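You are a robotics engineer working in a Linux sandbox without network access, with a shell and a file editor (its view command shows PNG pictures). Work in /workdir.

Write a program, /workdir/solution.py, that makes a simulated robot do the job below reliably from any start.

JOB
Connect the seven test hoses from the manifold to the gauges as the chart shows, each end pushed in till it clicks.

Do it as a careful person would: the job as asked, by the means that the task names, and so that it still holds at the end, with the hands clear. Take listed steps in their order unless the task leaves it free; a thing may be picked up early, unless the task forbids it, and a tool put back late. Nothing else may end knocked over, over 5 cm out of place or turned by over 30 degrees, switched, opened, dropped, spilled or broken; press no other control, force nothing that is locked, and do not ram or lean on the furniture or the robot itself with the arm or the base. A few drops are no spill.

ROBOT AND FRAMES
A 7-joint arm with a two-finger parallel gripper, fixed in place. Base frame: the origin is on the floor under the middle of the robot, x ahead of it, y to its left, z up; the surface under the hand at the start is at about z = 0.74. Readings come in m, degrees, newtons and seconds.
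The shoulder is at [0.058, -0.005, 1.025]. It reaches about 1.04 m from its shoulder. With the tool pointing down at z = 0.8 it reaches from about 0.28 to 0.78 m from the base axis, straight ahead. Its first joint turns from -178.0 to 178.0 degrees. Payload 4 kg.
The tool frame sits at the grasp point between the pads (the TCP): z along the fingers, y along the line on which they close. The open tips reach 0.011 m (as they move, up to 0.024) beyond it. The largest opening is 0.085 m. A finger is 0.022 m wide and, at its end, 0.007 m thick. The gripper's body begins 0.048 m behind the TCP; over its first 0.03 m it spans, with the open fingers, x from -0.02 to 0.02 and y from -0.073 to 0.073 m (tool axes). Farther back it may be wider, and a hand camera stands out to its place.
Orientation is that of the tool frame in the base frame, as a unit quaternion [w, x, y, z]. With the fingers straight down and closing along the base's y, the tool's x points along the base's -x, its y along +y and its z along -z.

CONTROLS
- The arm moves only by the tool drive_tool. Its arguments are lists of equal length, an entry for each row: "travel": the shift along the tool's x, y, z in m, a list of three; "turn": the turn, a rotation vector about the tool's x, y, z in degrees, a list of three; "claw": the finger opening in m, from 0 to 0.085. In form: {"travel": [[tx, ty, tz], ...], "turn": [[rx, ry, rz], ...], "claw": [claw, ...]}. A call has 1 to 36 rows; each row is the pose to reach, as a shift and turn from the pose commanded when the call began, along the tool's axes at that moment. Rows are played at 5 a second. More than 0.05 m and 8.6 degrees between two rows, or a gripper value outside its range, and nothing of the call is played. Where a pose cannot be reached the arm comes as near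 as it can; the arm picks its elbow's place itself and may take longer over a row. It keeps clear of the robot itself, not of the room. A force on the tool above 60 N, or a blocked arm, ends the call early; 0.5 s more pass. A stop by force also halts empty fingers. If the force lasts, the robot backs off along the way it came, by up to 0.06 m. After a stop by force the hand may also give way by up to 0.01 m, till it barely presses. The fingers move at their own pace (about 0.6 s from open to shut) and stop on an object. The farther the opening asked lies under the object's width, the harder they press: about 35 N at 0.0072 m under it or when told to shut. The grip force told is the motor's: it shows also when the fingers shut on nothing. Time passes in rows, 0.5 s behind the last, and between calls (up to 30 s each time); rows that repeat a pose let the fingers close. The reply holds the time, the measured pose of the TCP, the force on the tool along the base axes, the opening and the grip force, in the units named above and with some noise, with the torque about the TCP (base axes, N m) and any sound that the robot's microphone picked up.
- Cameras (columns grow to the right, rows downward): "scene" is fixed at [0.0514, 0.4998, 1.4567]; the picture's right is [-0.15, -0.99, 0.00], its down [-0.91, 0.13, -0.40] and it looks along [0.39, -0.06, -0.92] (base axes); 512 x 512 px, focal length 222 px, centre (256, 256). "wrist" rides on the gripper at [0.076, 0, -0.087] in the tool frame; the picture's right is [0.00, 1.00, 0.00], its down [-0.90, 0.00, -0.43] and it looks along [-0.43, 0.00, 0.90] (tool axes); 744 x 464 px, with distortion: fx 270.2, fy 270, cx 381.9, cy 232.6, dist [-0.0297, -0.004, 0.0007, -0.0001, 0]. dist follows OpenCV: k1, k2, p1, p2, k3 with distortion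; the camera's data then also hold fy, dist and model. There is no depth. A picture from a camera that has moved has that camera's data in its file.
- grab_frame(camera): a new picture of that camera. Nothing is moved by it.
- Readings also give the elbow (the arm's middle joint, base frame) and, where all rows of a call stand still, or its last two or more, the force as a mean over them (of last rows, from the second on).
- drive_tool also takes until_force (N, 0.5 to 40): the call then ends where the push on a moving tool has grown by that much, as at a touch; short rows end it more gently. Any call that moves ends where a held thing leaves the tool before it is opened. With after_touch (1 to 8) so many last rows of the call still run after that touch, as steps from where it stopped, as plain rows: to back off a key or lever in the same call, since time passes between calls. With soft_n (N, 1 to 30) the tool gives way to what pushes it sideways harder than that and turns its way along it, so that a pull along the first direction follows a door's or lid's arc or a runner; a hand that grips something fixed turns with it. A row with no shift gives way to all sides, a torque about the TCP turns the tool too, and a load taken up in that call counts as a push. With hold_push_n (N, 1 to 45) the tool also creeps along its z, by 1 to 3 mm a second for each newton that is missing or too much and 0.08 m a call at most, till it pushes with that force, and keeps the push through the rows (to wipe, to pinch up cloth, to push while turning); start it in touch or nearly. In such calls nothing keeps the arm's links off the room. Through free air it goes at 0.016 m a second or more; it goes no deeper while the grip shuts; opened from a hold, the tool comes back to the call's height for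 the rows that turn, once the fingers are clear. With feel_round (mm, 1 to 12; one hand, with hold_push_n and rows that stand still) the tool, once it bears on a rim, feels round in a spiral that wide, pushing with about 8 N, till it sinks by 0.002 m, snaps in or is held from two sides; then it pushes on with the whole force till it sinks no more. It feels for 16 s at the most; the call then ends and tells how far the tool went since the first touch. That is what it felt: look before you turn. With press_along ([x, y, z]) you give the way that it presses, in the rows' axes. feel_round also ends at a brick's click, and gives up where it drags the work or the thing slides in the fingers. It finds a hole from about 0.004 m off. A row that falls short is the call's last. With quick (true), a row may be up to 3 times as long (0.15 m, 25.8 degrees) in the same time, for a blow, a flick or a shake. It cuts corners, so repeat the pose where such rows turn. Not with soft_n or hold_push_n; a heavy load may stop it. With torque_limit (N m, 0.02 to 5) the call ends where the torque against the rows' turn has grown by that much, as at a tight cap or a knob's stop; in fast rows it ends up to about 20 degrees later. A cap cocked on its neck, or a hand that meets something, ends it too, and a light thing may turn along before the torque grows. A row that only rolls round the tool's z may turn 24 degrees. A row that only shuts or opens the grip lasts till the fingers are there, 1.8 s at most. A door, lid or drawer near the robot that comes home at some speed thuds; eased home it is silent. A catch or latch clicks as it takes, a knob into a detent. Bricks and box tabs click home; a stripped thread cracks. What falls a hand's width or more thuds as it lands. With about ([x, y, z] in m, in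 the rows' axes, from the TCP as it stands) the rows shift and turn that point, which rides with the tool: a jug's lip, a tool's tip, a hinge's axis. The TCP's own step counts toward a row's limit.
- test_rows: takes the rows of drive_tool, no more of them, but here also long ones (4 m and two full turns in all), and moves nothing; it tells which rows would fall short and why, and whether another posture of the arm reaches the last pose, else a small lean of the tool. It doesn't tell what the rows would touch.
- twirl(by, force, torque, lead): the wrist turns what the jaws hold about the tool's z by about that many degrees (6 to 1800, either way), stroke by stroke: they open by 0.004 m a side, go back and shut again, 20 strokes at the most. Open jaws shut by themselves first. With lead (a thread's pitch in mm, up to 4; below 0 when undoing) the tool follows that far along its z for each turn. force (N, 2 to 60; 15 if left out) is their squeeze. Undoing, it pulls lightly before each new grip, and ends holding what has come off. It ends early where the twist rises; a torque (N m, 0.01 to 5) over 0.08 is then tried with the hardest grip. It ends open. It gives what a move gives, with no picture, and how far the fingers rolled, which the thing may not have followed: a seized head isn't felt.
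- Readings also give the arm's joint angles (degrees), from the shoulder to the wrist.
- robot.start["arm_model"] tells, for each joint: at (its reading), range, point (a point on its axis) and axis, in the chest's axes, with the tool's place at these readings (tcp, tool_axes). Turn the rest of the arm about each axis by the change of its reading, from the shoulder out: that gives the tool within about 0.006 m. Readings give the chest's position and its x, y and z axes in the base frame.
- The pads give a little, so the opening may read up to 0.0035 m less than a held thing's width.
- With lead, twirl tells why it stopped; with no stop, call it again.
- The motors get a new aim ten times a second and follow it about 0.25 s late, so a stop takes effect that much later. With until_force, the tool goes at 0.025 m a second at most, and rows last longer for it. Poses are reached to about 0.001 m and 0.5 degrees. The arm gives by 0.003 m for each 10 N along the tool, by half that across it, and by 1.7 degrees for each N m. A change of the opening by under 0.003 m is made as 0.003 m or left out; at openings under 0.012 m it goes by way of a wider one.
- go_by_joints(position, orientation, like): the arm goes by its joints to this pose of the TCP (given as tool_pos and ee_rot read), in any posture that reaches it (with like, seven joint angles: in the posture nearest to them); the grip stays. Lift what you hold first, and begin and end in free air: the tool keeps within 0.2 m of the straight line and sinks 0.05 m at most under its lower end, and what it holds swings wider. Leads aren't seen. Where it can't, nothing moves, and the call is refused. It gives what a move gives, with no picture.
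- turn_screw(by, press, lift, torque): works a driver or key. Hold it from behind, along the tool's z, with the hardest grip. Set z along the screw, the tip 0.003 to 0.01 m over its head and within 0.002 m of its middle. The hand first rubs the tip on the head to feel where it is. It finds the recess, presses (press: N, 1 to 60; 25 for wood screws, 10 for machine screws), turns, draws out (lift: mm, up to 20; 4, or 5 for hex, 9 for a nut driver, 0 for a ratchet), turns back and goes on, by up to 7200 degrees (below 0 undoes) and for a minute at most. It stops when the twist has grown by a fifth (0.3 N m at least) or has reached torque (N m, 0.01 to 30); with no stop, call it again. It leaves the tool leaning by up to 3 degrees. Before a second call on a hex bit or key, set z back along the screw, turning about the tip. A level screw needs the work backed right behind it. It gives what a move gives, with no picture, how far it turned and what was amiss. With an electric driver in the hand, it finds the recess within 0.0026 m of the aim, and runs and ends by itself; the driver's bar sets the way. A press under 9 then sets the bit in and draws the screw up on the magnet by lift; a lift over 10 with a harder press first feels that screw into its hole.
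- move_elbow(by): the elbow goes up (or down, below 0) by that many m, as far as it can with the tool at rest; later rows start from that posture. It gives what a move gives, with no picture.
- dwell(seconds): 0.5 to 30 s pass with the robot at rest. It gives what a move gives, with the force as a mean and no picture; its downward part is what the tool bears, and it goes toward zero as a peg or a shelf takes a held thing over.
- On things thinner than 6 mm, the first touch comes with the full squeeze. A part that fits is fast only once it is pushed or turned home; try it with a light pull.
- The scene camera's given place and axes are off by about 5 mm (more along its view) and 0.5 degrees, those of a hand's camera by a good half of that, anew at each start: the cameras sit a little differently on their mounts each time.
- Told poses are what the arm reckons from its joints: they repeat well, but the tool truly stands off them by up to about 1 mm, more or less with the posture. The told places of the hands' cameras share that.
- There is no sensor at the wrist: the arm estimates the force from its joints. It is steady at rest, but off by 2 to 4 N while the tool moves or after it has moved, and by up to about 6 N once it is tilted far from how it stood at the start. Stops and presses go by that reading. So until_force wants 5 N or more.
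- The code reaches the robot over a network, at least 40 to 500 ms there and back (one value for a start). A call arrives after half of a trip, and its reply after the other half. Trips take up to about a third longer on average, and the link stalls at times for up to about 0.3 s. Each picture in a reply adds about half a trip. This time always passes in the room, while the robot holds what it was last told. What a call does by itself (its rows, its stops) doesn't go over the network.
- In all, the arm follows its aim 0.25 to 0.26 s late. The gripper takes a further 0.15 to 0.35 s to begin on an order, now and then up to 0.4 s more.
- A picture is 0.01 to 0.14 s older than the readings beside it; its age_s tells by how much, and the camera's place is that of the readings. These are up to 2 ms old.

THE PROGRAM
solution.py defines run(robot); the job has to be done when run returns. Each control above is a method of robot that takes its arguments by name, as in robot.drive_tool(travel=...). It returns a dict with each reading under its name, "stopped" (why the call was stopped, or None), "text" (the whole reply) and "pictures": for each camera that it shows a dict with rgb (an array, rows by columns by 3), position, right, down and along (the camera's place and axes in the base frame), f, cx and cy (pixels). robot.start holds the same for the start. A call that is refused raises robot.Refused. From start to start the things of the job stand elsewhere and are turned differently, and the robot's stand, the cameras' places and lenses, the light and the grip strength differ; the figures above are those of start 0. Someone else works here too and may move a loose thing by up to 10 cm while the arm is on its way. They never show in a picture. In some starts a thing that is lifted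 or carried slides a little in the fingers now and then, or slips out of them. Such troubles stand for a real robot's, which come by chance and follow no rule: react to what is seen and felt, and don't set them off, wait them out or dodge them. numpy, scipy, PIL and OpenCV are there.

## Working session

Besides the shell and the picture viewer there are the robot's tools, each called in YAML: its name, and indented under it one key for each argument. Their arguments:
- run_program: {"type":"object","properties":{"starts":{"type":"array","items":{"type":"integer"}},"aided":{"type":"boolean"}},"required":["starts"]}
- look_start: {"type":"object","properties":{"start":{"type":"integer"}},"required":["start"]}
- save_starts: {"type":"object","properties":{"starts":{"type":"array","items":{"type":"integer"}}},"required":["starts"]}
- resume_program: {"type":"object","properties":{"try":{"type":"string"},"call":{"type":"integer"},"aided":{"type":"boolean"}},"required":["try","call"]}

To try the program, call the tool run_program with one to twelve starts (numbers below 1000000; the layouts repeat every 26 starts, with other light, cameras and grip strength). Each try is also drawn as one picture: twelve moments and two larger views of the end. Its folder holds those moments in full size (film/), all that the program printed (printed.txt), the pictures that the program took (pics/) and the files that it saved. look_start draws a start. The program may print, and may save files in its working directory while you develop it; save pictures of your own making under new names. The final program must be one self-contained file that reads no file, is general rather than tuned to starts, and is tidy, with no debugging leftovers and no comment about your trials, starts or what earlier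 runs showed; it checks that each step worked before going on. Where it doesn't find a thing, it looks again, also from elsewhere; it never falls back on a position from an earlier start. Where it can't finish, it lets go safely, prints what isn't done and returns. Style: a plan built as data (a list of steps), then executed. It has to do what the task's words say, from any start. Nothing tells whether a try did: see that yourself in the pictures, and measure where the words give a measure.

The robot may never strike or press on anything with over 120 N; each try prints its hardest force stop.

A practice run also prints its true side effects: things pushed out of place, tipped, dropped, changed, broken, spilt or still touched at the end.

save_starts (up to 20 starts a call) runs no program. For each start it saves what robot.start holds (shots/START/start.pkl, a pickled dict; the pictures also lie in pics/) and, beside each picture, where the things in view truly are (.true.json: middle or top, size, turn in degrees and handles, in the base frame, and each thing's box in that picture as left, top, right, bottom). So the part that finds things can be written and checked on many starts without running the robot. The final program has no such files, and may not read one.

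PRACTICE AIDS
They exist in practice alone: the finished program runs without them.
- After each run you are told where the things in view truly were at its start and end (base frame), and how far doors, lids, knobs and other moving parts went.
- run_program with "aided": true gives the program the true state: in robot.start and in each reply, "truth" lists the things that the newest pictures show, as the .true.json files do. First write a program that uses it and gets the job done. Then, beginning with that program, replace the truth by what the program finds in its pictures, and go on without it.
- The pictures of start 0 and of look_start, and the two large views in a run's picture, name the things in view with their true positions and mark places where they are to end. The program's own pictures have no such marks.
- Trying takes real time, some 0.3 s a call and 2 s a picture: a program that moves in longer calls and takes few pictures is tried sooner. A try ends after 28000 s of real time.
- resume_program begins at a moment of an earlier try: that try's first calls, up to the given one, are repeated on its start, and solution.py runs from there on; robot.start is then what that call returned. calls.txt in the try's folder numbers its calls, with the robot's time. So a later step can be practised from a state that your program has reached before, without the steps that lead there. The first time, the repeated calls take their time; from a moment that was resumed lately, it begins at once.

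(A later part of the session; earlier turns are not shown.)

```bash
cd /workdir && cat src/h_finder.py src/e2_grasp.py src/d_bench.py
```

```text
# ---------------------------------------------------------------- looking for things

SURE = 2.15


def trimmed(hose):
    """A hose less the plugs that are in doubt."""
    return hose._replace(plugs=[plug for plug in hose.plugs if plug.score > 0.5])


def end_rating(hose):
    """How sure the free plug of a hose that is seated at one end is: about 1.2 for a true one."""
    return sum(plug.score + 0.4 * hose.seen[-22:].mean() + 0.25 * hose.seen.mean() for plug in hose.plugs)


class Finder:
    """Keeps the room up to date by looking at it."""

    def __init__(self, mover):
        self.arm, self.mover = mover.arm, mover

    @property
    def room(self):
        return self.mover.room

    @property
    def bench(self):
        return self.room.bench

    def find_bench(self):
        """Find the ports, and from them how the hand camera sits on its mount."""
        arm, mover = self.arm, self.mover
        mover.room = Room(spot_gauge_box(arm.look("scene"))[0])
        overview = mover.view(self.bench.world([0, 0.08, 0.38]), self.bench.ports, self.bench.ey)
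        bench, score = match_ports(overview, self.bench) if overview else (None, 0)
        if score < 0.25:
            raise Setback("the ports are not where the gauge box seemed to be")
        mover.room = Room(bench)
        spots = (((-0.1, 0.05, 0.24), (-0.7, 0.7)), ((0, 0.11, 0.22), (0, 1)), ((0.1, 0.05, 0.24), (0.7, 0.7)),
                 ((0, -0.05, 0.26), (0, 1)))
        pictures = [mover.view(bench.world(spot), bench.ports, bench.axes[:, :2] @ facing) for spot, facing in spots]
        bench, arm.mount = calibrate([overview, *filter(None, pictures)], bench)
        mover.room = Room(bench)
        table = lattice(bench.world([0, 0.05, 0]), bench.ex, bench.ey, 0.4, 0.1, 0.005)
        uv = overview.project(table[abs(bench.local(table)[..., 0]) > 0.2])
        grey = np.median(sample(overview.rgb, uv[overview.shows(uv)]), 0)
        arm.balance = arm.balance * grey.mean() / grey

    def survey(self, colours):
        """Look over both sides of the bench for these loose hoses, and farther out while one is in doubt."""
        bench, found = self.bench, {}
        near = ((0.3, -0.13), (0.18, -0.04), (0.32, 0.04), (0.18, 0.11), (0.3, 0.19))
        far = ((0.42, 0.02), (0.44, 0.17), (0.36, 0.29), (0.22, 0.26))
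        for side, spots in ((-1, near[::-1]), (1, near), (1, far), (-1, far)):
            wanted = [colour for colour in colours if spots is not far or rating(found.get(colour)) < SURE]
            pictures = []
            for x, y in spots if wanted else []:
                strip = lattice(bench.world([side * (x + 0.26) / 2, y, 0]), bench.ex, bench.ey, 0.16, 0.08, 0.04)
                pictures += self.mover.views([bench.world([side * x, y, 0.27])], strip.reshape(-1, 3), bench.ey)
            for colour in wanted:
                hose = find_hose(pictures, colour, bench)
                if rating(hose) > rating(found.get(colour)) and (rating(hose) > 1.9 or hose.plugs[0].score > 0.62):
                    found[colour] = hose
        self.room.hoses.update({colour: trimmed(hose) for colour, hose in found.items()})
        return found

    def refresh(self, pictures, spared):
        """Find again those loose hoses that the pictures no longer show where they were."""
        for colour, hose in list(self.room.hoses.items()):
            if colour != spared and not self.room.anchors(colour):
                seen = np.sum([picture.shows(picture.project(hose.points)) for picture in pictures], 0) > 1
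                match = hose_match(pictures, colour, hose.points, unit(np.gradient(hose.points, axis=0)))
                if seen.sum() > 15 and (match[seen] < 0.2).mean() > 0.35:
                    hose = find_hose(pictures, colour, self.bench)
                    if rating(hose) > SURE:
                        self.room.hoses[colour] = trimmed(hose)

    def look_around(self, middle, region, facing, height, radius, count):
        """Pictures of a region from spots on a ring above its middle."""
        angles = np.arctan2(facing[1], facing[0]) + np.pi / 2 + np.arange(count) * 2 * np.pi / count
        return self.mover.views([*(at_height(middle, height) + radius * heading(angles))], region, facing)

    def locate_loose(self, colour):
        """Find a loose hose where it was last known, else anywhere. Gives the pictures that show it."""
        room, bench = self.room, self.bench
        for height, sure, ceiling in ((0.2, SURE, 0.012), (0.3, SURE, 0.08), (None, None, None), (0.22, 1.75, 0.08)):
            hose = room.hoses.get(colour)
            if height is None:
                self.survey([colour])
            elif hose:
                tips = [tip_of(plug) for plug in hose.plugs]
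                middle = np.mean([*tips, hose.points.mean(0)], 0)
                facing = unit(sum(plug.way for plug in hose.plugs) + 0.7 * bench.ey)
                region = np.vstack([hose.points[::8], *tips * 3])
                if not tips:
                    height, region = height + 0.05, np.vstack([region + 0.06 * heading(k * np.pi / 2) for k in range(4)])
                pictures = self.look_around(middle, region, facing, height, 0.4 * height, 2 if height < 0.27 else 3)
                hose = find_hose(pictures, colour, bench, ceiling)
                if rating(hose) > 1.75:
                    room.hoses[colour] = trimmed(hose)
                if rating(hose) > sure:
                    self.refresh(pictures, colour)
                    return pictures
        raise Setback(f"the {colour} hose was not found")

    def free_ends(self, pictures, colour, port):
        """The ways in which a hose may run from its seated end: as traced from there, and from each plug in sight."""
        hose = follow_hose(pictures, colour, self.room.seated_plug(port), 0.13)
        hoses = [hose._replace(plugs=hose.plugs[1:])]
        for plug in find_plugs(pictures, colour, self.bench)[:2]:
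            if 0.03 < np.linalg.norm(plug.centre - self.bench.ports[port]) < 0.39:
                points, seen = trace_hose(pictures, colour, plug.centre - 0.025 * plug.way, -plug.way, 0.13, self.room.ferrule(port))
                hoses.append(Hose(points[::-1], seen[::-1], [plug]))
        return [hose._replace(plugs=[plug for plug in hose.plugs if plug.score > 0.68 or not self.deceptive(plug.centre)])
                for hose in hoses]

    def deceptive(self, point):
        """Whether a plug at a point would be on the fixtures, in the air, or where the fingers have found none before."""
        return (self.bench.surface(point) > TABLE or point[2] > TABLE + 0.035
                or any(np.linalg.norm(point - miss) < 0.02 for miss in self.room.misses))

    def locate_free_end(self, colour, port):
        """Follow a hose from its seated end to its other plug. Gives the pictures that show it."""
        bench, room, top = self.bench, self.room, self.bench.ports[port]
        end = room.hoses[colour].points[-1]
        away = unit((end - top) * [1, 1, 0])
        side = np.cross(UP, away)
        region = np.array([end + along * away + beside * side for along in (-0.08, 0, 0.08) for beside in (-0.07, 0.07)]
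                          + [top, top + 0.12 * UP, (top + end) / 2 + 0.1 * UP])
        pictures = self.mover.views([at_height(end, 0.26) - 0.03 * away + 0.09 * k * side for k in (-1, 1)], region, bench.ey)
        for attempt in range(4):
            hoses = self.free_ends(pictures, colour, port)
            hose = max(hoses, key=end_rating)
            if end_rating(hose) > 0.87 and hose.plugs[0].score > 0.6 - 0.03 * attempt:
                break
            rooted = hoses[0].seen[:25].mean() > 0.35
            hose = hoses[0]._replace(plugs=[])
            if attempt == 3 and not rooted:
                raise Setback(f"the free end of the {colour} hose was not found")
            if attempt < 3:
                middle = hose.points[-3] if rooted else top + 0.14 * heading(attempt * 2.1 + bench.yaw)
                region = lattice(middle, bench.ex, bench.ey, 0.08, 0.08, 0.08).reshape(-1, 3)
                height = 0.22 + 0.04 * attempt if rooted else 0.36
                pictures = pictures[-4:] + self.look_around(middle, region, heading(bench.yaw + attempt), height, 0.09, 2)
        room.hoses[colour] = hose
        self.refresh(pictures, colour)
        return pictures

    def find_pulled_plugs(self):
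        """After plugs were heard to come out, find the ports that have lost them."""
        bench, room = self.bench, self.room
        spots = [bench.world([x, y, 0.33]) for x, y in ((-0.13, -0.06), (0, -0.1), (0.13, -0.06), (0.17, 0.12), (-0.17, 0.12))]
        pictures = self.mover.views(spots, bench.ports, bench.ey)
        holes = {port: sum(spot_port(picture, bench.ports[port], 0.003) is not None for picture in pictures)
                 for port in room.seated}
        for port in sorted(holes, key=holes.get, reverse=True)[:self.arm.pops]:
            if holes[port] > 1:
                del room.seated[port]
        self.arm.pops = 0

    def doubtful_plugs(self):
        """The ports whose plugs, seen from the side, stand out or do not show."""
        bench, room = self.bench, self.room
        plugs = [(colour, room.seated_plug(port)) for port, colour in room.seated.items()]
        region = np.array([plug.centre for _, plug in plugs])
        spots = bench.world([[side * x, y, 0.19] for side in (-1, 1)
                             for x, y in ((0.08, -0.15), (0.19, -0.11), (0.26, 0.01))[::side]])
        pictures = [self.mover.view(spot, region, spot - region.mean(0), -0.6) for spot in spots]
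        rises, scores = plug_rises([*filter(None, pictures)], plugs)
        return [port for port, rise, score in zip(room.seated, rises, scores) if rise > 0.0018 or score < 0.2]

    def locate(self, colour):
        ports = self.room.anchors(colour)
        return self.locate_free_end(colour, ports[0]) if ports else self.locate_loose(colour)


# ---------------------------------------------------------------- grasps

Grasp = namedtuple("Grasp", "tilt roll depth claw flip")
READY = 0.03
FINGERTIP = 0.0244
PAD = np.array([-0.006, 0, 0.021])
SQUARE = Grasp(np.radians(56), 0, 0, 0.028, 1)


def grasp_pose(plug, grasp):
    """The tool pose that takes a plug by its hexagon, leaning back over the hose. Either may be arrays.

    The depth tells how far the gripping point of the pads lies past the plug's axis.
    """
    tilt, roll, depth, _, flip = (np.asarray(value, float)[..., None] for value in grasp)
    side, up = across(plug.way)
    normal = np.cos(roll) * up + np.sin(roll) * side
    axes = frame(np.sin(tilt) * plug.way - np.cos(tilt) * normal, flip * (np.cos(tilt) * plug.way + np.sin(tilt) * normal))
    return Pose(plug.centre - depth * normal - axes @ PAD, axes)


def settled(plug):
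    """A plug that seems to lie flat on the table, laid exactly so."""
    if abs(plug.way[2]) > 0.1 or plug.centre[2] > TABLE + 0.0105:
        return plug
    return Plug(at_height(plug.centre, 0.0075), unit(plug.way * [1, 1, 0]), plug.score)


def in_tool(plug, tool):
    return Plug(tool.R.T @ (plug.centre - tool.p), tool.R.T @ plug.way, plug.score)


def in_base(held, tool):
    return Plug(tool.p + (tool.R @ held.centre[..., None])[..., 0], (tool.R @ held.way[..., None])[..., 0], held.score)


def tip_of(plug):
    return plug.centre + 0.025 * plug.way


def holding(held, tip, way, lean):
    """The tool pose that puts a held plug's tip at a place, pointing one way, with the hand on the side of lean."""
    axes = frame(way, lean) @ frame(held.way, -UP).T
    return Pose(tip - axes @ tip_of(held), axes)


def pushing_grip():
    """A plug in the tool frame when the fingers are shut on its ferrule, their corners behind the hexagon."""
    way = np.array([np.sin(np.radians(40)), 0, np.cos(np.radians(40))])
    return Plug(np.array([0.011, 0, FINGERTIP]) + 0.012 * way, way, 1.0)


# ---------------------------------------------------------------- the bench

class Bench:
    """Where the manifold and the gauge box stand."""

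    def __init__(self, x, y, yaw):
        self.origin = np.array([x, y, TABLE])
        self.yaw = yaw
        self.ey = heading(yaw)
        self.ex = np.cross(self.ey, UP)
        self.axes = np.stack([self.ex, self.ey, UP], 1)
        self.ports = self.world([[(i - 3) * PORT_PITCH, row, PORT_HEIGHT] for row in (0, GAUGE_ROW) for i in range(7)])

    def world(self, points):
        return self.origin + np.asarray(points) @ self.axes.T

    def local(self, points):
        return (points - self.origin) @ self.axes

    def surface(self, points):
        """The height of the table or fixture under points."""
        x, y, _ = np.moveaxis(self.local(points), -1, 0)
        manifold = PORT_HEIGHT * (abs(y + 0.002) < 0.027)
        gauges = np.interp(y, [0.1, 0.162, 0.235, 0.255], [PORT_HEIGHT, PORT_HEIGHT, 0.095, 0.095], 0, 0)
        return TABLE + (abs(x) < 0.162) * (manifold + gauges)


def spot_gauge_box(picture):
    """The bench pose that best explains the blue in a picture, and its score (0 to 1)."""
    red, green, blue = np.moveaxis(picture.rgb + 8, 2, 0)
    blueness = np.clip(((blue - red) / (blue + red) - 0.08) / 0.12, 0, 1) * (blue > green)
    unseen = np.ones_like(blueness)
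    xs = np.arange(-3, 4) * PORT_PITCH
    groups = [(1.0, [(1.1 * x, y, z) for x in xs for y, z in ((0.15, 0.042), (0.167, 0.047), (0.245, 0.095))]),
              (-0.5, [(x, 0.195, 0.08) for x in xs]),
              (-0.8, [(x, 0, 0.042) for x in xs] + [(x, 0.29, 0.095) for x in xs[::2]]
               + [(x, y, 0.02) for x in (-0.195, 0.195) for y in (0.11, 0.15, 0.2)])]
    bearing, radius, skew = combinations(
        np.radians(np.arange(-130, 130, 1.0)), np.arange(0.33, 0.8, 0.01), np.radians(np.arange(-40, 41, 4.0)))
    origin, ey = heading(bearing) * radius[:, None] + TABLE * UP, heading(bearing + skew)
    ex = np.cross(ey, UP)
    score = np.zeros(len(origin))
    for weight, points in groups:
        for x, y, z in points:
            uv = picture.project(origin + x * ex + y * ey + z * UP)
            score += weight / len(points) * (sample(blueness, uv) + 0.5 * (weight < 0) * (1 - sample(unseen, uv)))
    best = score.argmax()
    return Bench(*origin[best, :2], bearing[best] + skew[best]), score[best]


def hole_map(picture, points, step):
    """How much each point of a grid looks like a dark port in its bright nut."""
    light = np.log(sample(picture.rgb[..., :2].sum(2), picture.project(points)) + 30)
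    n = int(0.008 / step)
    radius = np.hypot(*np.mgrid[-n:n + 1, -n:n + 1]) * step
    hole, rim, nut = (np.clip((r - radius) / step + 0.5, 0, 1) for r in (0.0042, 0.0048, 0.007))
    kernel = (nut - rim) / (nut - rim).sum() - hole / hole.sum()
    return cv2.filter2D(light, -1, kernel.astype(np.float32))


def match_ports(picture, rough):
    """The bench pose near a rough one at which the fourteen ports match best, and its score."""
    step, middle = 0.001, np.array([0, GAUGE_ROW / 2, PORT_HEIGHT])
    grid = lattice(rough.world(middle), rough.ex, rough.ey, 0.22, 0.15, step)
    holes = cv2.GaussianBlur(np.clip(hole_map(picture, grid, step), 0, 0.6), (0, 0), 1.5)
    shifts = lattice(np.zeros(2), *np.eye(2), 0.05, 0.05, 0.002).reshape(-1, 2)
    best = (-1,)
    for skew in np.arange(-14, 14.1, 0.75):
        pattern = ((rough.local(rough.ports) - middle) @ turn(UP, skew).T)[:, :2]
        for scale in (0.975, 1.0, 1.025):
            score = sample(holes, (scale * pattern + shifts[:, None] + [0.22, 0.15]) / step).mean(1)
            best = max(best, (score.max(), skew, *shifts[score.argmax()]))
    score, skew, x, y = best
    origin = rough.world(middle + [x, y, 0] - turn(UP, skew) @ middle)
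    return Bench(*origin[:2], rough.yaw + np.radians(skew)), score


def spot_port(picture, port, reach):
    """The pixel of the empty port within reach of where it is expected, or None."""
    step, rim = 0.0004, 20
    grid = lattice(port, *np.eye(3)[:2], reach + rim * step, reach + rim * step, step)
    if not picture.shows(picture.project(grid[::4, ::4])).all():
        return None
    holes, grid = hole_map(picture, grid, step)[rim:-rim, rim:-rim], grid[rim:-rim, rim:-rim]
    if holes[1:-1, 1:-1].max() < max(holes.max(), 0.4):
        return None
    weight = np.maximum(holes - 0.85 * holes.max(), 0)[..., None]
    return picture.project((weight * grid).sum((0, 1)) / weight.sum())


def calibrate(pictures, rough):
    """The bench pose and the hand camera's mounting error that fit the ports seen in all pictures."""
    def misfit(values):
        ports = Bench(*values[:3]).ports
        for picture in pictures:
            picture.remount(values[3:])
        errors = [picture.project(ports[k]) - uv for picture, k, uv in sightings]
        return np.concatenate(errors + [values[3:] * [60, 60, 30, 50, 50, 50]])

    def slopes(values):
        return np.stack([misfit(values + d) - misfit(values - d) for d in 1e-4 * np.eye(9)], 1) / 2e-4

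    values = np.r_[rough.origin[:2], rough.yaw, np.zeros(6)]
    for reach in (0.009, 0.004):
        sightings = [(picture, k, spot_port(picture, port, reach))
                     for picture in pictures for k, port in enumerate(Bench(*values[:3]).ports)]
        sightings = [sighting for sighting in sightings if sighting[2] is not None]
        if len(sightings) < 30:
            raise Setback("too few ports were seen")
        values = optimize.least_squares(misfit, values, slopes, loss="cauchy", f_scale=0.5).x
        error = np.median(abs(misfit(values)))
    if error > 0.5:
        raise Setback("the ports that were seen do not fit together")
    return Bench(*values[:3]), values[3:]
```

```bash
cd /workdir && cat src/e1_hose.py src/c_picture.py
```

```text
# ---------------------------------------------------------------- hoses and plugs

LOOSE_CUES = {"hex outline": 0.2, "hex ridges": 0.1, "hex end": 0.1, "hex blots": -0.2, "nose": 0.1, "tip": 0.05,
              "ferrule": 0.1, "hose edges": 0.1, "collar edge": 0.05, "hose": 0.25, "collar": 0.1, "collar ends": 0.15,
              "tinted ferrule": -0.12, "tinted hex": -0.08}
HELD_CUES = {"hex ridges": 0.25, "hex end": 0.15, "hex back": 0.1, "hex blots": -0.25, "nose": 0.25, "tip": 0.1,
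             "ferrule": 0.1, "ferrule end": 0.08, "hose edges": 0.05, "collar sides": 0.07}
SEATED_CUES = {"hex end": 0.3, "collar": 0.2, "collar ends": 0.15, "ferrule end": 0.1, "collar sides": 0.1,
               "hex outline": 0.1, "tinted ferrule": -0.08, "hex blots": -0.07, "tinted hex": -0.04}


def across(way, upward=UP):
    """Two unit vectors square to a direction: one sideways, one upward."""
    first = unit(np.cross(upward + [1e-4, 2e-4, 0], way))
    return first, np.cross(way, first)


def hose_match(pictures, colour, points, ways):
    """How well the pictures show a hose of this colour running through points, from 0 to 1."""
    total, weight = 0.0, 0.0
    for picture in pictures:
        side = 0.005 * unit(np.cross(ways, points - picture.position))
        uv = picture.project(np.stack([points, points + side, points - side]))
        middle, left, right = sample(picture.tint(colour), uv)
        seen = picture.shows(uv[0])
        total = total + seen * np.sqrt(np.clip(middle - 0.8 * np.maximum(left, right), 0, 1) + 0.01)
        weight = weight + seen
    return ((total + 0.15) / (weight + 0.6)) ** 2


def trace_hose(pictures, colour, start, way, ceiling, goal=None, step=0.006, beam=300):
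    """Follow a hose in space from one ferrule, perhaps to a known upright one. Gives its points and how well each showed."""
    bends = np.radians([0] + [9] * 6 + [19] * 6 + [31] * 6)[:, None]
    around = np.radians([0] + [*range(0, 360, 60), *range(30, 360, 60), *range(0, 360, 60)])[:, None]
    paths, seen, ways, gain = start[None, None], np.ones((1, 1)), way[None], np.zeros(1)
    for left in np.arange(round(HOSE_LENGTH / step))[::-1] * step:
        first, second = (axis[:, None] for axis in across(ways))
        ways = np.cos(bends) * ways[:, None] + np.sin(bends) * (np.cos(around) * first + np.sin(around) * second)
        points = paths[:, -1, None] + step * ways
        match = hose_match(pictures, colour, points, ways)
        height = points[..., 2] - TABLE
        astray = 100 * over(0.002, height) + 8 * over(height, ceiling)
        if goal is not None:
            to_goal = goal + min(left, 0.018) * UP - points
            detour = 0.02 * (1 - dot(unit(to_goal), ways)) * (left > 0.03)
            astray += 15 * over(np.linalg.norm(to_goal, axis=-1) + detour, over(left, 0.018) + 0.008)
        gain = (gain[:, None] + 0.7 * np.tanh(match / 0.4) - 0.9 * bends[:, 0] ** 2 - astray).ravel()
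        points, ways, match = points.reshape(-1, 3), ways.reshape(-1, 3), match.ravel()
        order = np.argsort(-gain)[:8 * beam]
        cells = np.round(np.c_[points[order] / 0.0025, ways[order] / 0.3]) @ 307.0 ** np.arange(6)
        keep = order[np.sort(np.unique(cells, return_index=True)[1])[:beam]]
        parents = keep // len(bends)
        paths = np.concatenate([paths[parents], points[keep, None]], 1)
        seen, ways, gain = np.c_[seen[parents], match[keep]], ways[keep], gain[keep]
    return paths[0], seen[0]


def plug_cues(picture, colour, centre, way, roll, weights, upward=UP):
    """For plug poses, how well one picture shows their outline and colours, and what its word is worth.

    At a roll of zero, a flat of the hexagon faces upward.
    """
    sight = centre - picture.position
    side = unit(np.cross(way, sight))
    front = np.cross(way, side)
    axes = np.stack([way, side, front], 1) / 1000
    pixel = np.linalg.norm(sight, axis=1)[:, None, None] / picture.focal[0]
    first, second = across(way, upward)
    twist = (roll + np.arctan2(dot(front, first), dot(front, second)) + np.pi / 6) % (np.pi / 3) - np.pi / 6
    twist = np.degrees(twist)[:, None]

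    def surface(along, radius, angle):
        """Points on the plug: mm along it, mm from its axis, degrees from the side that faces the camera."""
        local = np.broadcast_arrays(along, radius * np.sin(np.radians(angle)), radius * np.cos(np.radians(angle)))
        return centre[:, None] + np.stack(local, -1) @ axes

    def contrast(one, other):
        uv = picture.project(np.stack([one, other]))
        one, other = sample(picture.tones(), uv)
        seen = picture.shows(uv).all(0)
        jump = np.linalg.norm(((one - other) * seen[..., None]).sum(1), axis=1) / np.maximum(seen.sum(1), 1)
        return np.where(seen.any(1), jump / (jump + 0.2), 0.4)

    def edge(points, normal):
        return contrast(points + pixel * normal[:, None], points - pixel * normal[:, None])

    def sides(along, radius, angles=(-90, 90)):
        return np.mean([edge(surface(np.array(along), radius, angle), side) for angle in angles], 0)

    def tint(along, radius, angle):
        uv = picture.project(surface(np.array(along), np.array(radius), np.array(angle)))
        return np.where(picture.shows(uv), np.minimum(sample(picture.tint(colour), uv), 1), 0.4).mean(1)

    def face(along, angles):
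        """Points on the hexagon's flats."""
        angles = np.array(angles)
        return surface(along, 7.5 / np.cos(np.radians((angles + 30) % 60 - 30)), twist + angles)

    stub, hexagon = [-27.5, -30, -33], [-6, -1, 5, 10]
    cues = {
        "hex outline": lambda: sides(hexagon, 8.66, (twist - 90, twist + 90)),
        "hex ridges": lambda: (sides([-6, -3, 0], 8.66, (twist - 30, twist + 30))
                               + sides([4, 7, 10], 8.66, (twist - 30, twist + 30))) / 2,
        "hex end": lambda: np.mean([edge(face(12.2, [a - 12, a + 12]), way) for a in (-60, 0, 60)], 0),
        "hex back": lambda: np.mean([edge(face(-8.2, [a - 12, a + 12]), way) for a in (-60, 0, 60)], 0),
        "hex blots": lambda: np.mean([contrast(face(a, [b]), face(a + 5, [-b])) for a in (-6, -1, 5) for b in (-15, 15)], 0),
        "nose": lambda: sides([17, 19, 21, 23], 3.5),
        "tip": lambda: edge(surface(25, 2.6, np.array([-40, 0, 40])), way),
        "ferrule": lambda: sides([-23, -20, -17], 4.4),
        "ferrule end": lambda: edge(surface(-24.6, 4.4, np.array([-50, -25, 0, 25, 50])), way),
        "hose edges": lambda: sides(stub, 2.3),
        "collar edge": lambda: edge(face(-8.5, [-55, -28, 0, 28, 55]), way),
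        "collar sides": lambda: sides([-11.7, -10.3], 6),
        "hose": lambda: tint(stub, 0, 0) - 0.8 * np.maximum(tint(stub, 6, -90), tint(stub, 6, 90)),
        "collar": lambda: tint(-11, 6, [-30, 0, 30]),
        "collar ends": lambda: np.minimum(tint(-11, 6, [-55, -70]), tint(-11, 6, [55, 70])),
        "tinted ferrule": lambda: tint([-22.5, -22.5, -20, -20], 4.4, [-15, 15, -30, 30]),
        "tinted hex": lambda: tint([-5, -5, -5, 3], 7.5, [-40, 0, 40, 0]),
    }
    in_view = picture.shows(picture.project(surface(np.arange(-30, 30, 10), 0, 0))).mean(1)
    score = sum(weight * cues[name]() for name, weight in weights.items())
    return score, in_view ** 2 / np.maximum(pixel[:, 0, 0], 0.0007)


def plug_match(pictures, colour, centre, way, roll, weights=LOOSE_CUES):
    """How well plug poses explain the pictures: about 0.7 for a plug, under 0.45 for anything else."""
    total, weight = 0.0, 250.0
    for picture in pictures:
        if picture.shows(picture.project(centre)).any():
            score, worth = plug_cues(picture, colour, centre, way, roll, weights)
            total, weight = total + worth * score, weight + worth
    return total / weight + np.zeros(len(centre))


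def climb(score, spread, rounds, count):
    """The values that score best, found by sampling around the best so far."""
    random = np.random.default_rng(0)
    mean, cover = np.zeros(len(spread)), np.diag(np.square(spread))
    for _ in range(rounds):
        tries = random.multivariate_normal(mean, cover, count)
        scores = score(tries)
        best = tries[np.argsort(-scores)[:count // 8]]
        cover = 0.75 * (best - mean).T @ (best - mean) / len(best) + 0.15 * cover
        mean = best.mean(0)
    return mean, float(scores.max())


def varied(plug, changes, upward=UP):
    """Centres and directions of a plug shifted along, beside and above itself and turned sideways and upward."""
    axes = np.stack([plug.way, *across(plug.way, upward)])
    return plug.centre + changes[..., :3] @ axes, unit(plug.way + changes[..., 3:5] @ axes[1:])


def fit_plug(pictures, colour, guess, spread=1.0, count=160):
    """Refine the pose of a loose plug."""
    def score(changes):
        centres, ways = varied(guess, changes)
        lowest = centres[:, 2] + np.minimum(0.013 * ways[:, 2] - 0.006, 0.025 * ways[:, 2] - 0.002)
        return plug_match(pictures, colour, centres, ways, changes[:, 5]) - 30 * np.maximum(TABLE - lowest, 0)

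    change, best = climb(score, np.r_[spread * np.array([0.003, 0.0015, 0.0015, 0.14, 0.14]), 0.5], 9, count)
    return Plug(*varied(guess, change), best)


def fit_held(picture, guess, play):
    """Refine the pose (tool frame) of a plug in the fingers. Toward the camera it is given only some play."""
    spread = np.array([0.003, 0.0005, 0.001 * play, 0.07 * play, 0.1 * play, 0.25])
    vary = partial(varied, guess._replace(centre=guess.centre * [1, 0, 1]), upward=np.array([1.0, 0, 0]))

    def score(changes):
        centres, ways, _ = in_base(Plug(*vary(changes), 0), picture.tool)
        match = plug_cues(picture, None, centres, ways, changes[:, 5], HELD_CUES, picture.tool.R[:, 0])[0]
        return match - 0.004 * np.square(changes / spread).sum(1)

    change, best = climb(score, spread, 14, 1200)
    return Plug(*vary(change), best)


def plug_rises(pictures, plugs):
    """How far upright plugs, given with their colours, stand over their places, and how well they show there.

    What all plugs in a picture have in common is put down to the camera.
    """
    step, count = 0.00025, 53
    beside, rise, roll = combinations([-0.001, 0, 0.001], (np.arange(count) - 16) * step, [0, 0.35, 0.7])
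    total, weight = np.zeros((len(plugs), count - 12)), np.full((len(plugs), 1), 100.0)
    for picture in pictures:
        curves, worths = [], []
        for colour, plug in plugs:
            side = unit(np.cross(UP, plug.centre - picture.position))
            centres = plug.centre + rise[:, None] * UP + beside[:, None] * side
            score, worth = plug_cues(picture, colour, centres, np.tile(plug.way, (len(rise), 1)), roll, SEATED_CUES, side)
            curves.append(worth.min() * score.reshape(count, -1).max(1))
            worths.append([worth.min()])
        bias = np.sum(curves, 0)[10:23].argmax()
        total, weight = total + np.array(curves)[:, bias:bias + count - 12], weight + worths
    return (total.argmax(1) - 10) * step, (total / weight).max(1)


def best_plugs(pictures, colour, centres, ways, count):
    """The best few distinct plugs among many guesses, each refined."""
    score = plug_match(pictures, colour, centres, ways, 0.0)
    plugs = []
    while len(plugs) < count and score.max() > 0:
        k = score.argmax()
        plugs.append(fit_plug(pictures, colour, Plug(centres[k], ways[k], 0)))
        score[(np.linalg.norm(centres - centres[k], axis=1) < 0.012) & (ways @ ways[k] > 0.7)] = 0
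    return sorted(plugs, key=lambda plug: -plug.score)


def follow_hose(pictures, colour, plug, ceiling):
    """The hose that leaves a known plug, with the plug at its other end: in line with it, or else behind a kink."""
    points, seen = trace_hose(pictures, colour, plug.centre - 0.025 * plug.way, -plug.way, ceiling)
    random, plugs = np.random.default_rng(0), []
    for count, kink, doubt, kept in ((900, 0.2, 0.001, 2), (5000, 1.0, 0.003, 4)):
        ends = random.integers(len(points) - 9, len(points), count)
        ways = unit(unit(points[ends] - points[ends - 2]) + random.normal(0, kink, (count, 3)))
        centres = points[ends] + ways * random.uniform(0.022, 0.04, (count, 1)) + random.normal(0, doubt, (count, 3))
        plugs = sorted(plugs + best_plugs(pictures, colour, centres, ways, kept), key=lambda plug: -plug.score)[:1]
        if plugs and plugs[0].score > 0.55 or seen.mean() < 0.45:
            break
    return Hose(points, seen, [plug] + plugs)


def rating(hose):
    """How sure a found hose is: about 3 for a true one."""
    return 2 * hose.seen.mean() + sum(plug.score for plug in hose.plugs) if hose else 0.0


def tinted(pictures, colour, points):
    """Those of the points that two or more pictures show, mostly in this colour."""
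    tint, seen = np.zeros((2, len(points)))
    for picture in pictures:
        uv = picture.project(points)
        tint, seen = tint + sample(picture.tint(colour) * picture.clear, uv), seen + picture.shows(uv)
    return points[(tint > 0.35 * (0.5 + seen)) & (seen > 1)]


def find_plugs(pictures, colour, bench):
    """The likeliest plugs of this colour that lie or lean anywhere on the bench. Lettering passes for black and white."""
    grid = lattice(bench.world([0, 0.11, 0]), bench.ex, bench.ey, 0.6, 0.33, 0.0025).reshape(-1, 3)
    grid[:, 2] = bench.surface(grid)
    grid = grid[(grid[:, 2] == TABLE) | (colour in HUES)]
    grid = np.vstack([tinted(pictures, colour, grid + height * UP) for height in np.arange(0.005, 0.045, 0.007)])
    ways = heading(np.radians(np.arange(0, 360, 15.0)))
    points, ways = np.repeat(grid, len(ways), 0), np.tile(ways, (len(grid), 1))
    slope = over(points[:, 2] - bench.surface(points), 0.005)[:, None] / 0.05
    ways = np.sqrt(1 - slope ** 2) * ways - slope * UP
    for back in (0, 0.007, 0.014):
        if len(points):
            keep = hose_match(pictures, colour, points - back * ways, ways) > 0.25
            points, ways = points[keep], ways[keep]
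    plugs = best_plugs(pictures, colour, points + 0.028 * ways + 0.001 * UP, ways, 5) if len(points) else []
    return [plug for plug in plugs if plug.score > 0.42]


def find_hose(pictures, colour, bench, ceiling=0.012):
    """A loose hose of this colour anywhere on the bench, or None."""
    hoses = [follow_hose(pictures, colour, plug, ceiling) for plug in find_plugs(pictures, colour, bench)[:3]]
    return max(hoses, key=rating, default=None)


# ---------------------------------------------------------------- pictures

def sample(image, uv):
    """Bilinear values of an image at pixel positions of any shape."""
    flat = np.asarray(uv, np.float32).reshape(-1, 2)
    padded = np.zeros((-(-max(len(flat), 1) // 1024) * 1024, 2), np.float32)
    padded[:len(flat)] = flat
    values = cv2.remap(image, padded.reshape(-1, 1024, 2), None, cv2.INTER_LINEAR, borderValue=0)
    return values.reshape(-1, *image.shape[2:])[:len(flat)].reshape(uv.shape[:-1] + image.shape[2:])


class Picture:
    """A picture with its camera's lens and place."""

    def __init__(self, data):
        self.rgb = np.array(data["rgb"], np.float32)
        self.focal = np.array([data["f"], data.get("fy", data["f"])])
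        self.centre = np.array([data["cx"], data["cy"]])
        self.dist = np.array(data.get("dist", np.zeros(5)), float)
        axes = np.stack([data["right"], data["down"], data["along"]], 1)
        self.told = Pose(np.array(data["position"], float), Rotation.from_matrix(axes).as_matrix())
        self.position, self.axes = self.told
        self.clear = np.ones(self.rgb.shape[:2], np.float32)
        self.tool = None
        self.maps = {}

    def remount(self, error):
        """Allow for a shift and turn of the camera on its mount."""
        self.position = self.told.p + self.told.R @ error[:3]
        self.axes = self.told.R @ Rotation.from_rotvec(error[3:]).as_matrix()

    def hide_fingers(self, opening):
        """Mark the part of the picture that the gripper covers."""
        outline = np.array([(-2, 22), (9, 22), (17, 7), (17, -14), (33, -18), (64, -70), (-50, -70), (-50, -47),
                            (-7, -47), (-7, -18), (-2, -16)]) / 1000
        for side in (-1, 1):
            points = np.c_[np.full(len(outline), 0.011), side * (outline[:, 0] + opening / 2), outline[:, 1]]
            uv = self.project(self.tool.p + points @ self.tool.R.T)
            cv2.fillPoly(self.clear, [uv.round().astype(np.int32)], 0)

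    def project(self, points):
        local = ((points - self.position) @ self.axes).astype(np.float32)
        depth = np.maximum(local[..., 2], 1e-3)
        x, y = local[..., 0] / depth, local[..., 1] / depth
        k1, k2, p1, p2, k3 = self.dist.tolist()
        r2 = np.minimum(x * x + y * y, 4.0)
        scale = 1 + r2 * (k1 + r2 * (k2 + r2 * k3)) + 2 * (p1 * y + p2 * x)
        (fx, fy), (cx, cy) = self.focal.tolist(), self.centre.tolist()
        return np.stack([(x * scale + p2 * r2) * fx + cx, (y * scale + p1 * r2) * fy + cy], -1)

    def shows(self, uv):
        """Whether pixels lie in the picture and beside the fingers."""
        return sample(self.clear, uv) > 0.99

    def rays(self, uv):
        lens = np.array([[self.focal[0], 0, self.centre[0]], [0, self.focal[1], self.centre[1]], [0, 0, 1]])
        flat = cv2.undistortPointsIter(np.asarray(uv, float).reshape(-1, 1, 2), lens, self.dist, None, None,
                                       (cv2.TERM_CRITERIA_COUNT, 12, 0))[:, 0]
        return unit(np.c_[flat, np.ones(len(flat))] @ self.axes.T)

    def tones(self):
        """Log colours, in which an edge looks the same in light and shade."""
        if "tones" not in self.maps:
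            self.maps["tones"] = np.log(cv2.GaussianBlur(self.rgb, (0, 0), 0.6) + 25)
        return self.maps["tones"]

    def tint(self, colour):
        """How strongly each pixel has a hose's colour, from 0 to about 1."""
        if colour not in self.maps:
            rgb = cv2.GaussianBlur(self.rgb, (0, 0), 0.7)
            warm, green = rgb[..., 0] - rgb[..., 1], rgb[..., 1] - rgb[..., 2]
            saturation = np.hypot(warm, green) / (rgb.max(2) + 15)
            if colour in HUES:
                off = abs((np.degrees(np.arctan2(green, warm)) - HUES[colour] + 180) % 360 - 180)
                width = 13 if colour in ("red", "orange") else 24
                tint = np.clip((saturation - 0.06) / 0.33, 0, 1.2) * np.clip((width - off) / 6 + 0.5, 0, 1)
            else:
                level, pure = (rgb.min(2), 225) if colour == "white" else (255 - rgb.max(2), 215)
                ground = cv2.medianBlur(np.clip(level, 0, 255).astype(np.uint8), 31).astype(np.float32)
                ground = np.minimum(ground, cv2.morphologyEx(level, cv2.MORPH_OPEN, np.ones((9, 9))))
                full = np.clip(pure - ground, 25, 80)
                tint = np.clip((level - ground - 3) / full, 0, 1.2) * np.clip((0.28 - saturation) / 0.1, 0, 1)
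            self.maps[colour] = tint.astype(np.float32)
        return self.maps[colour]
```

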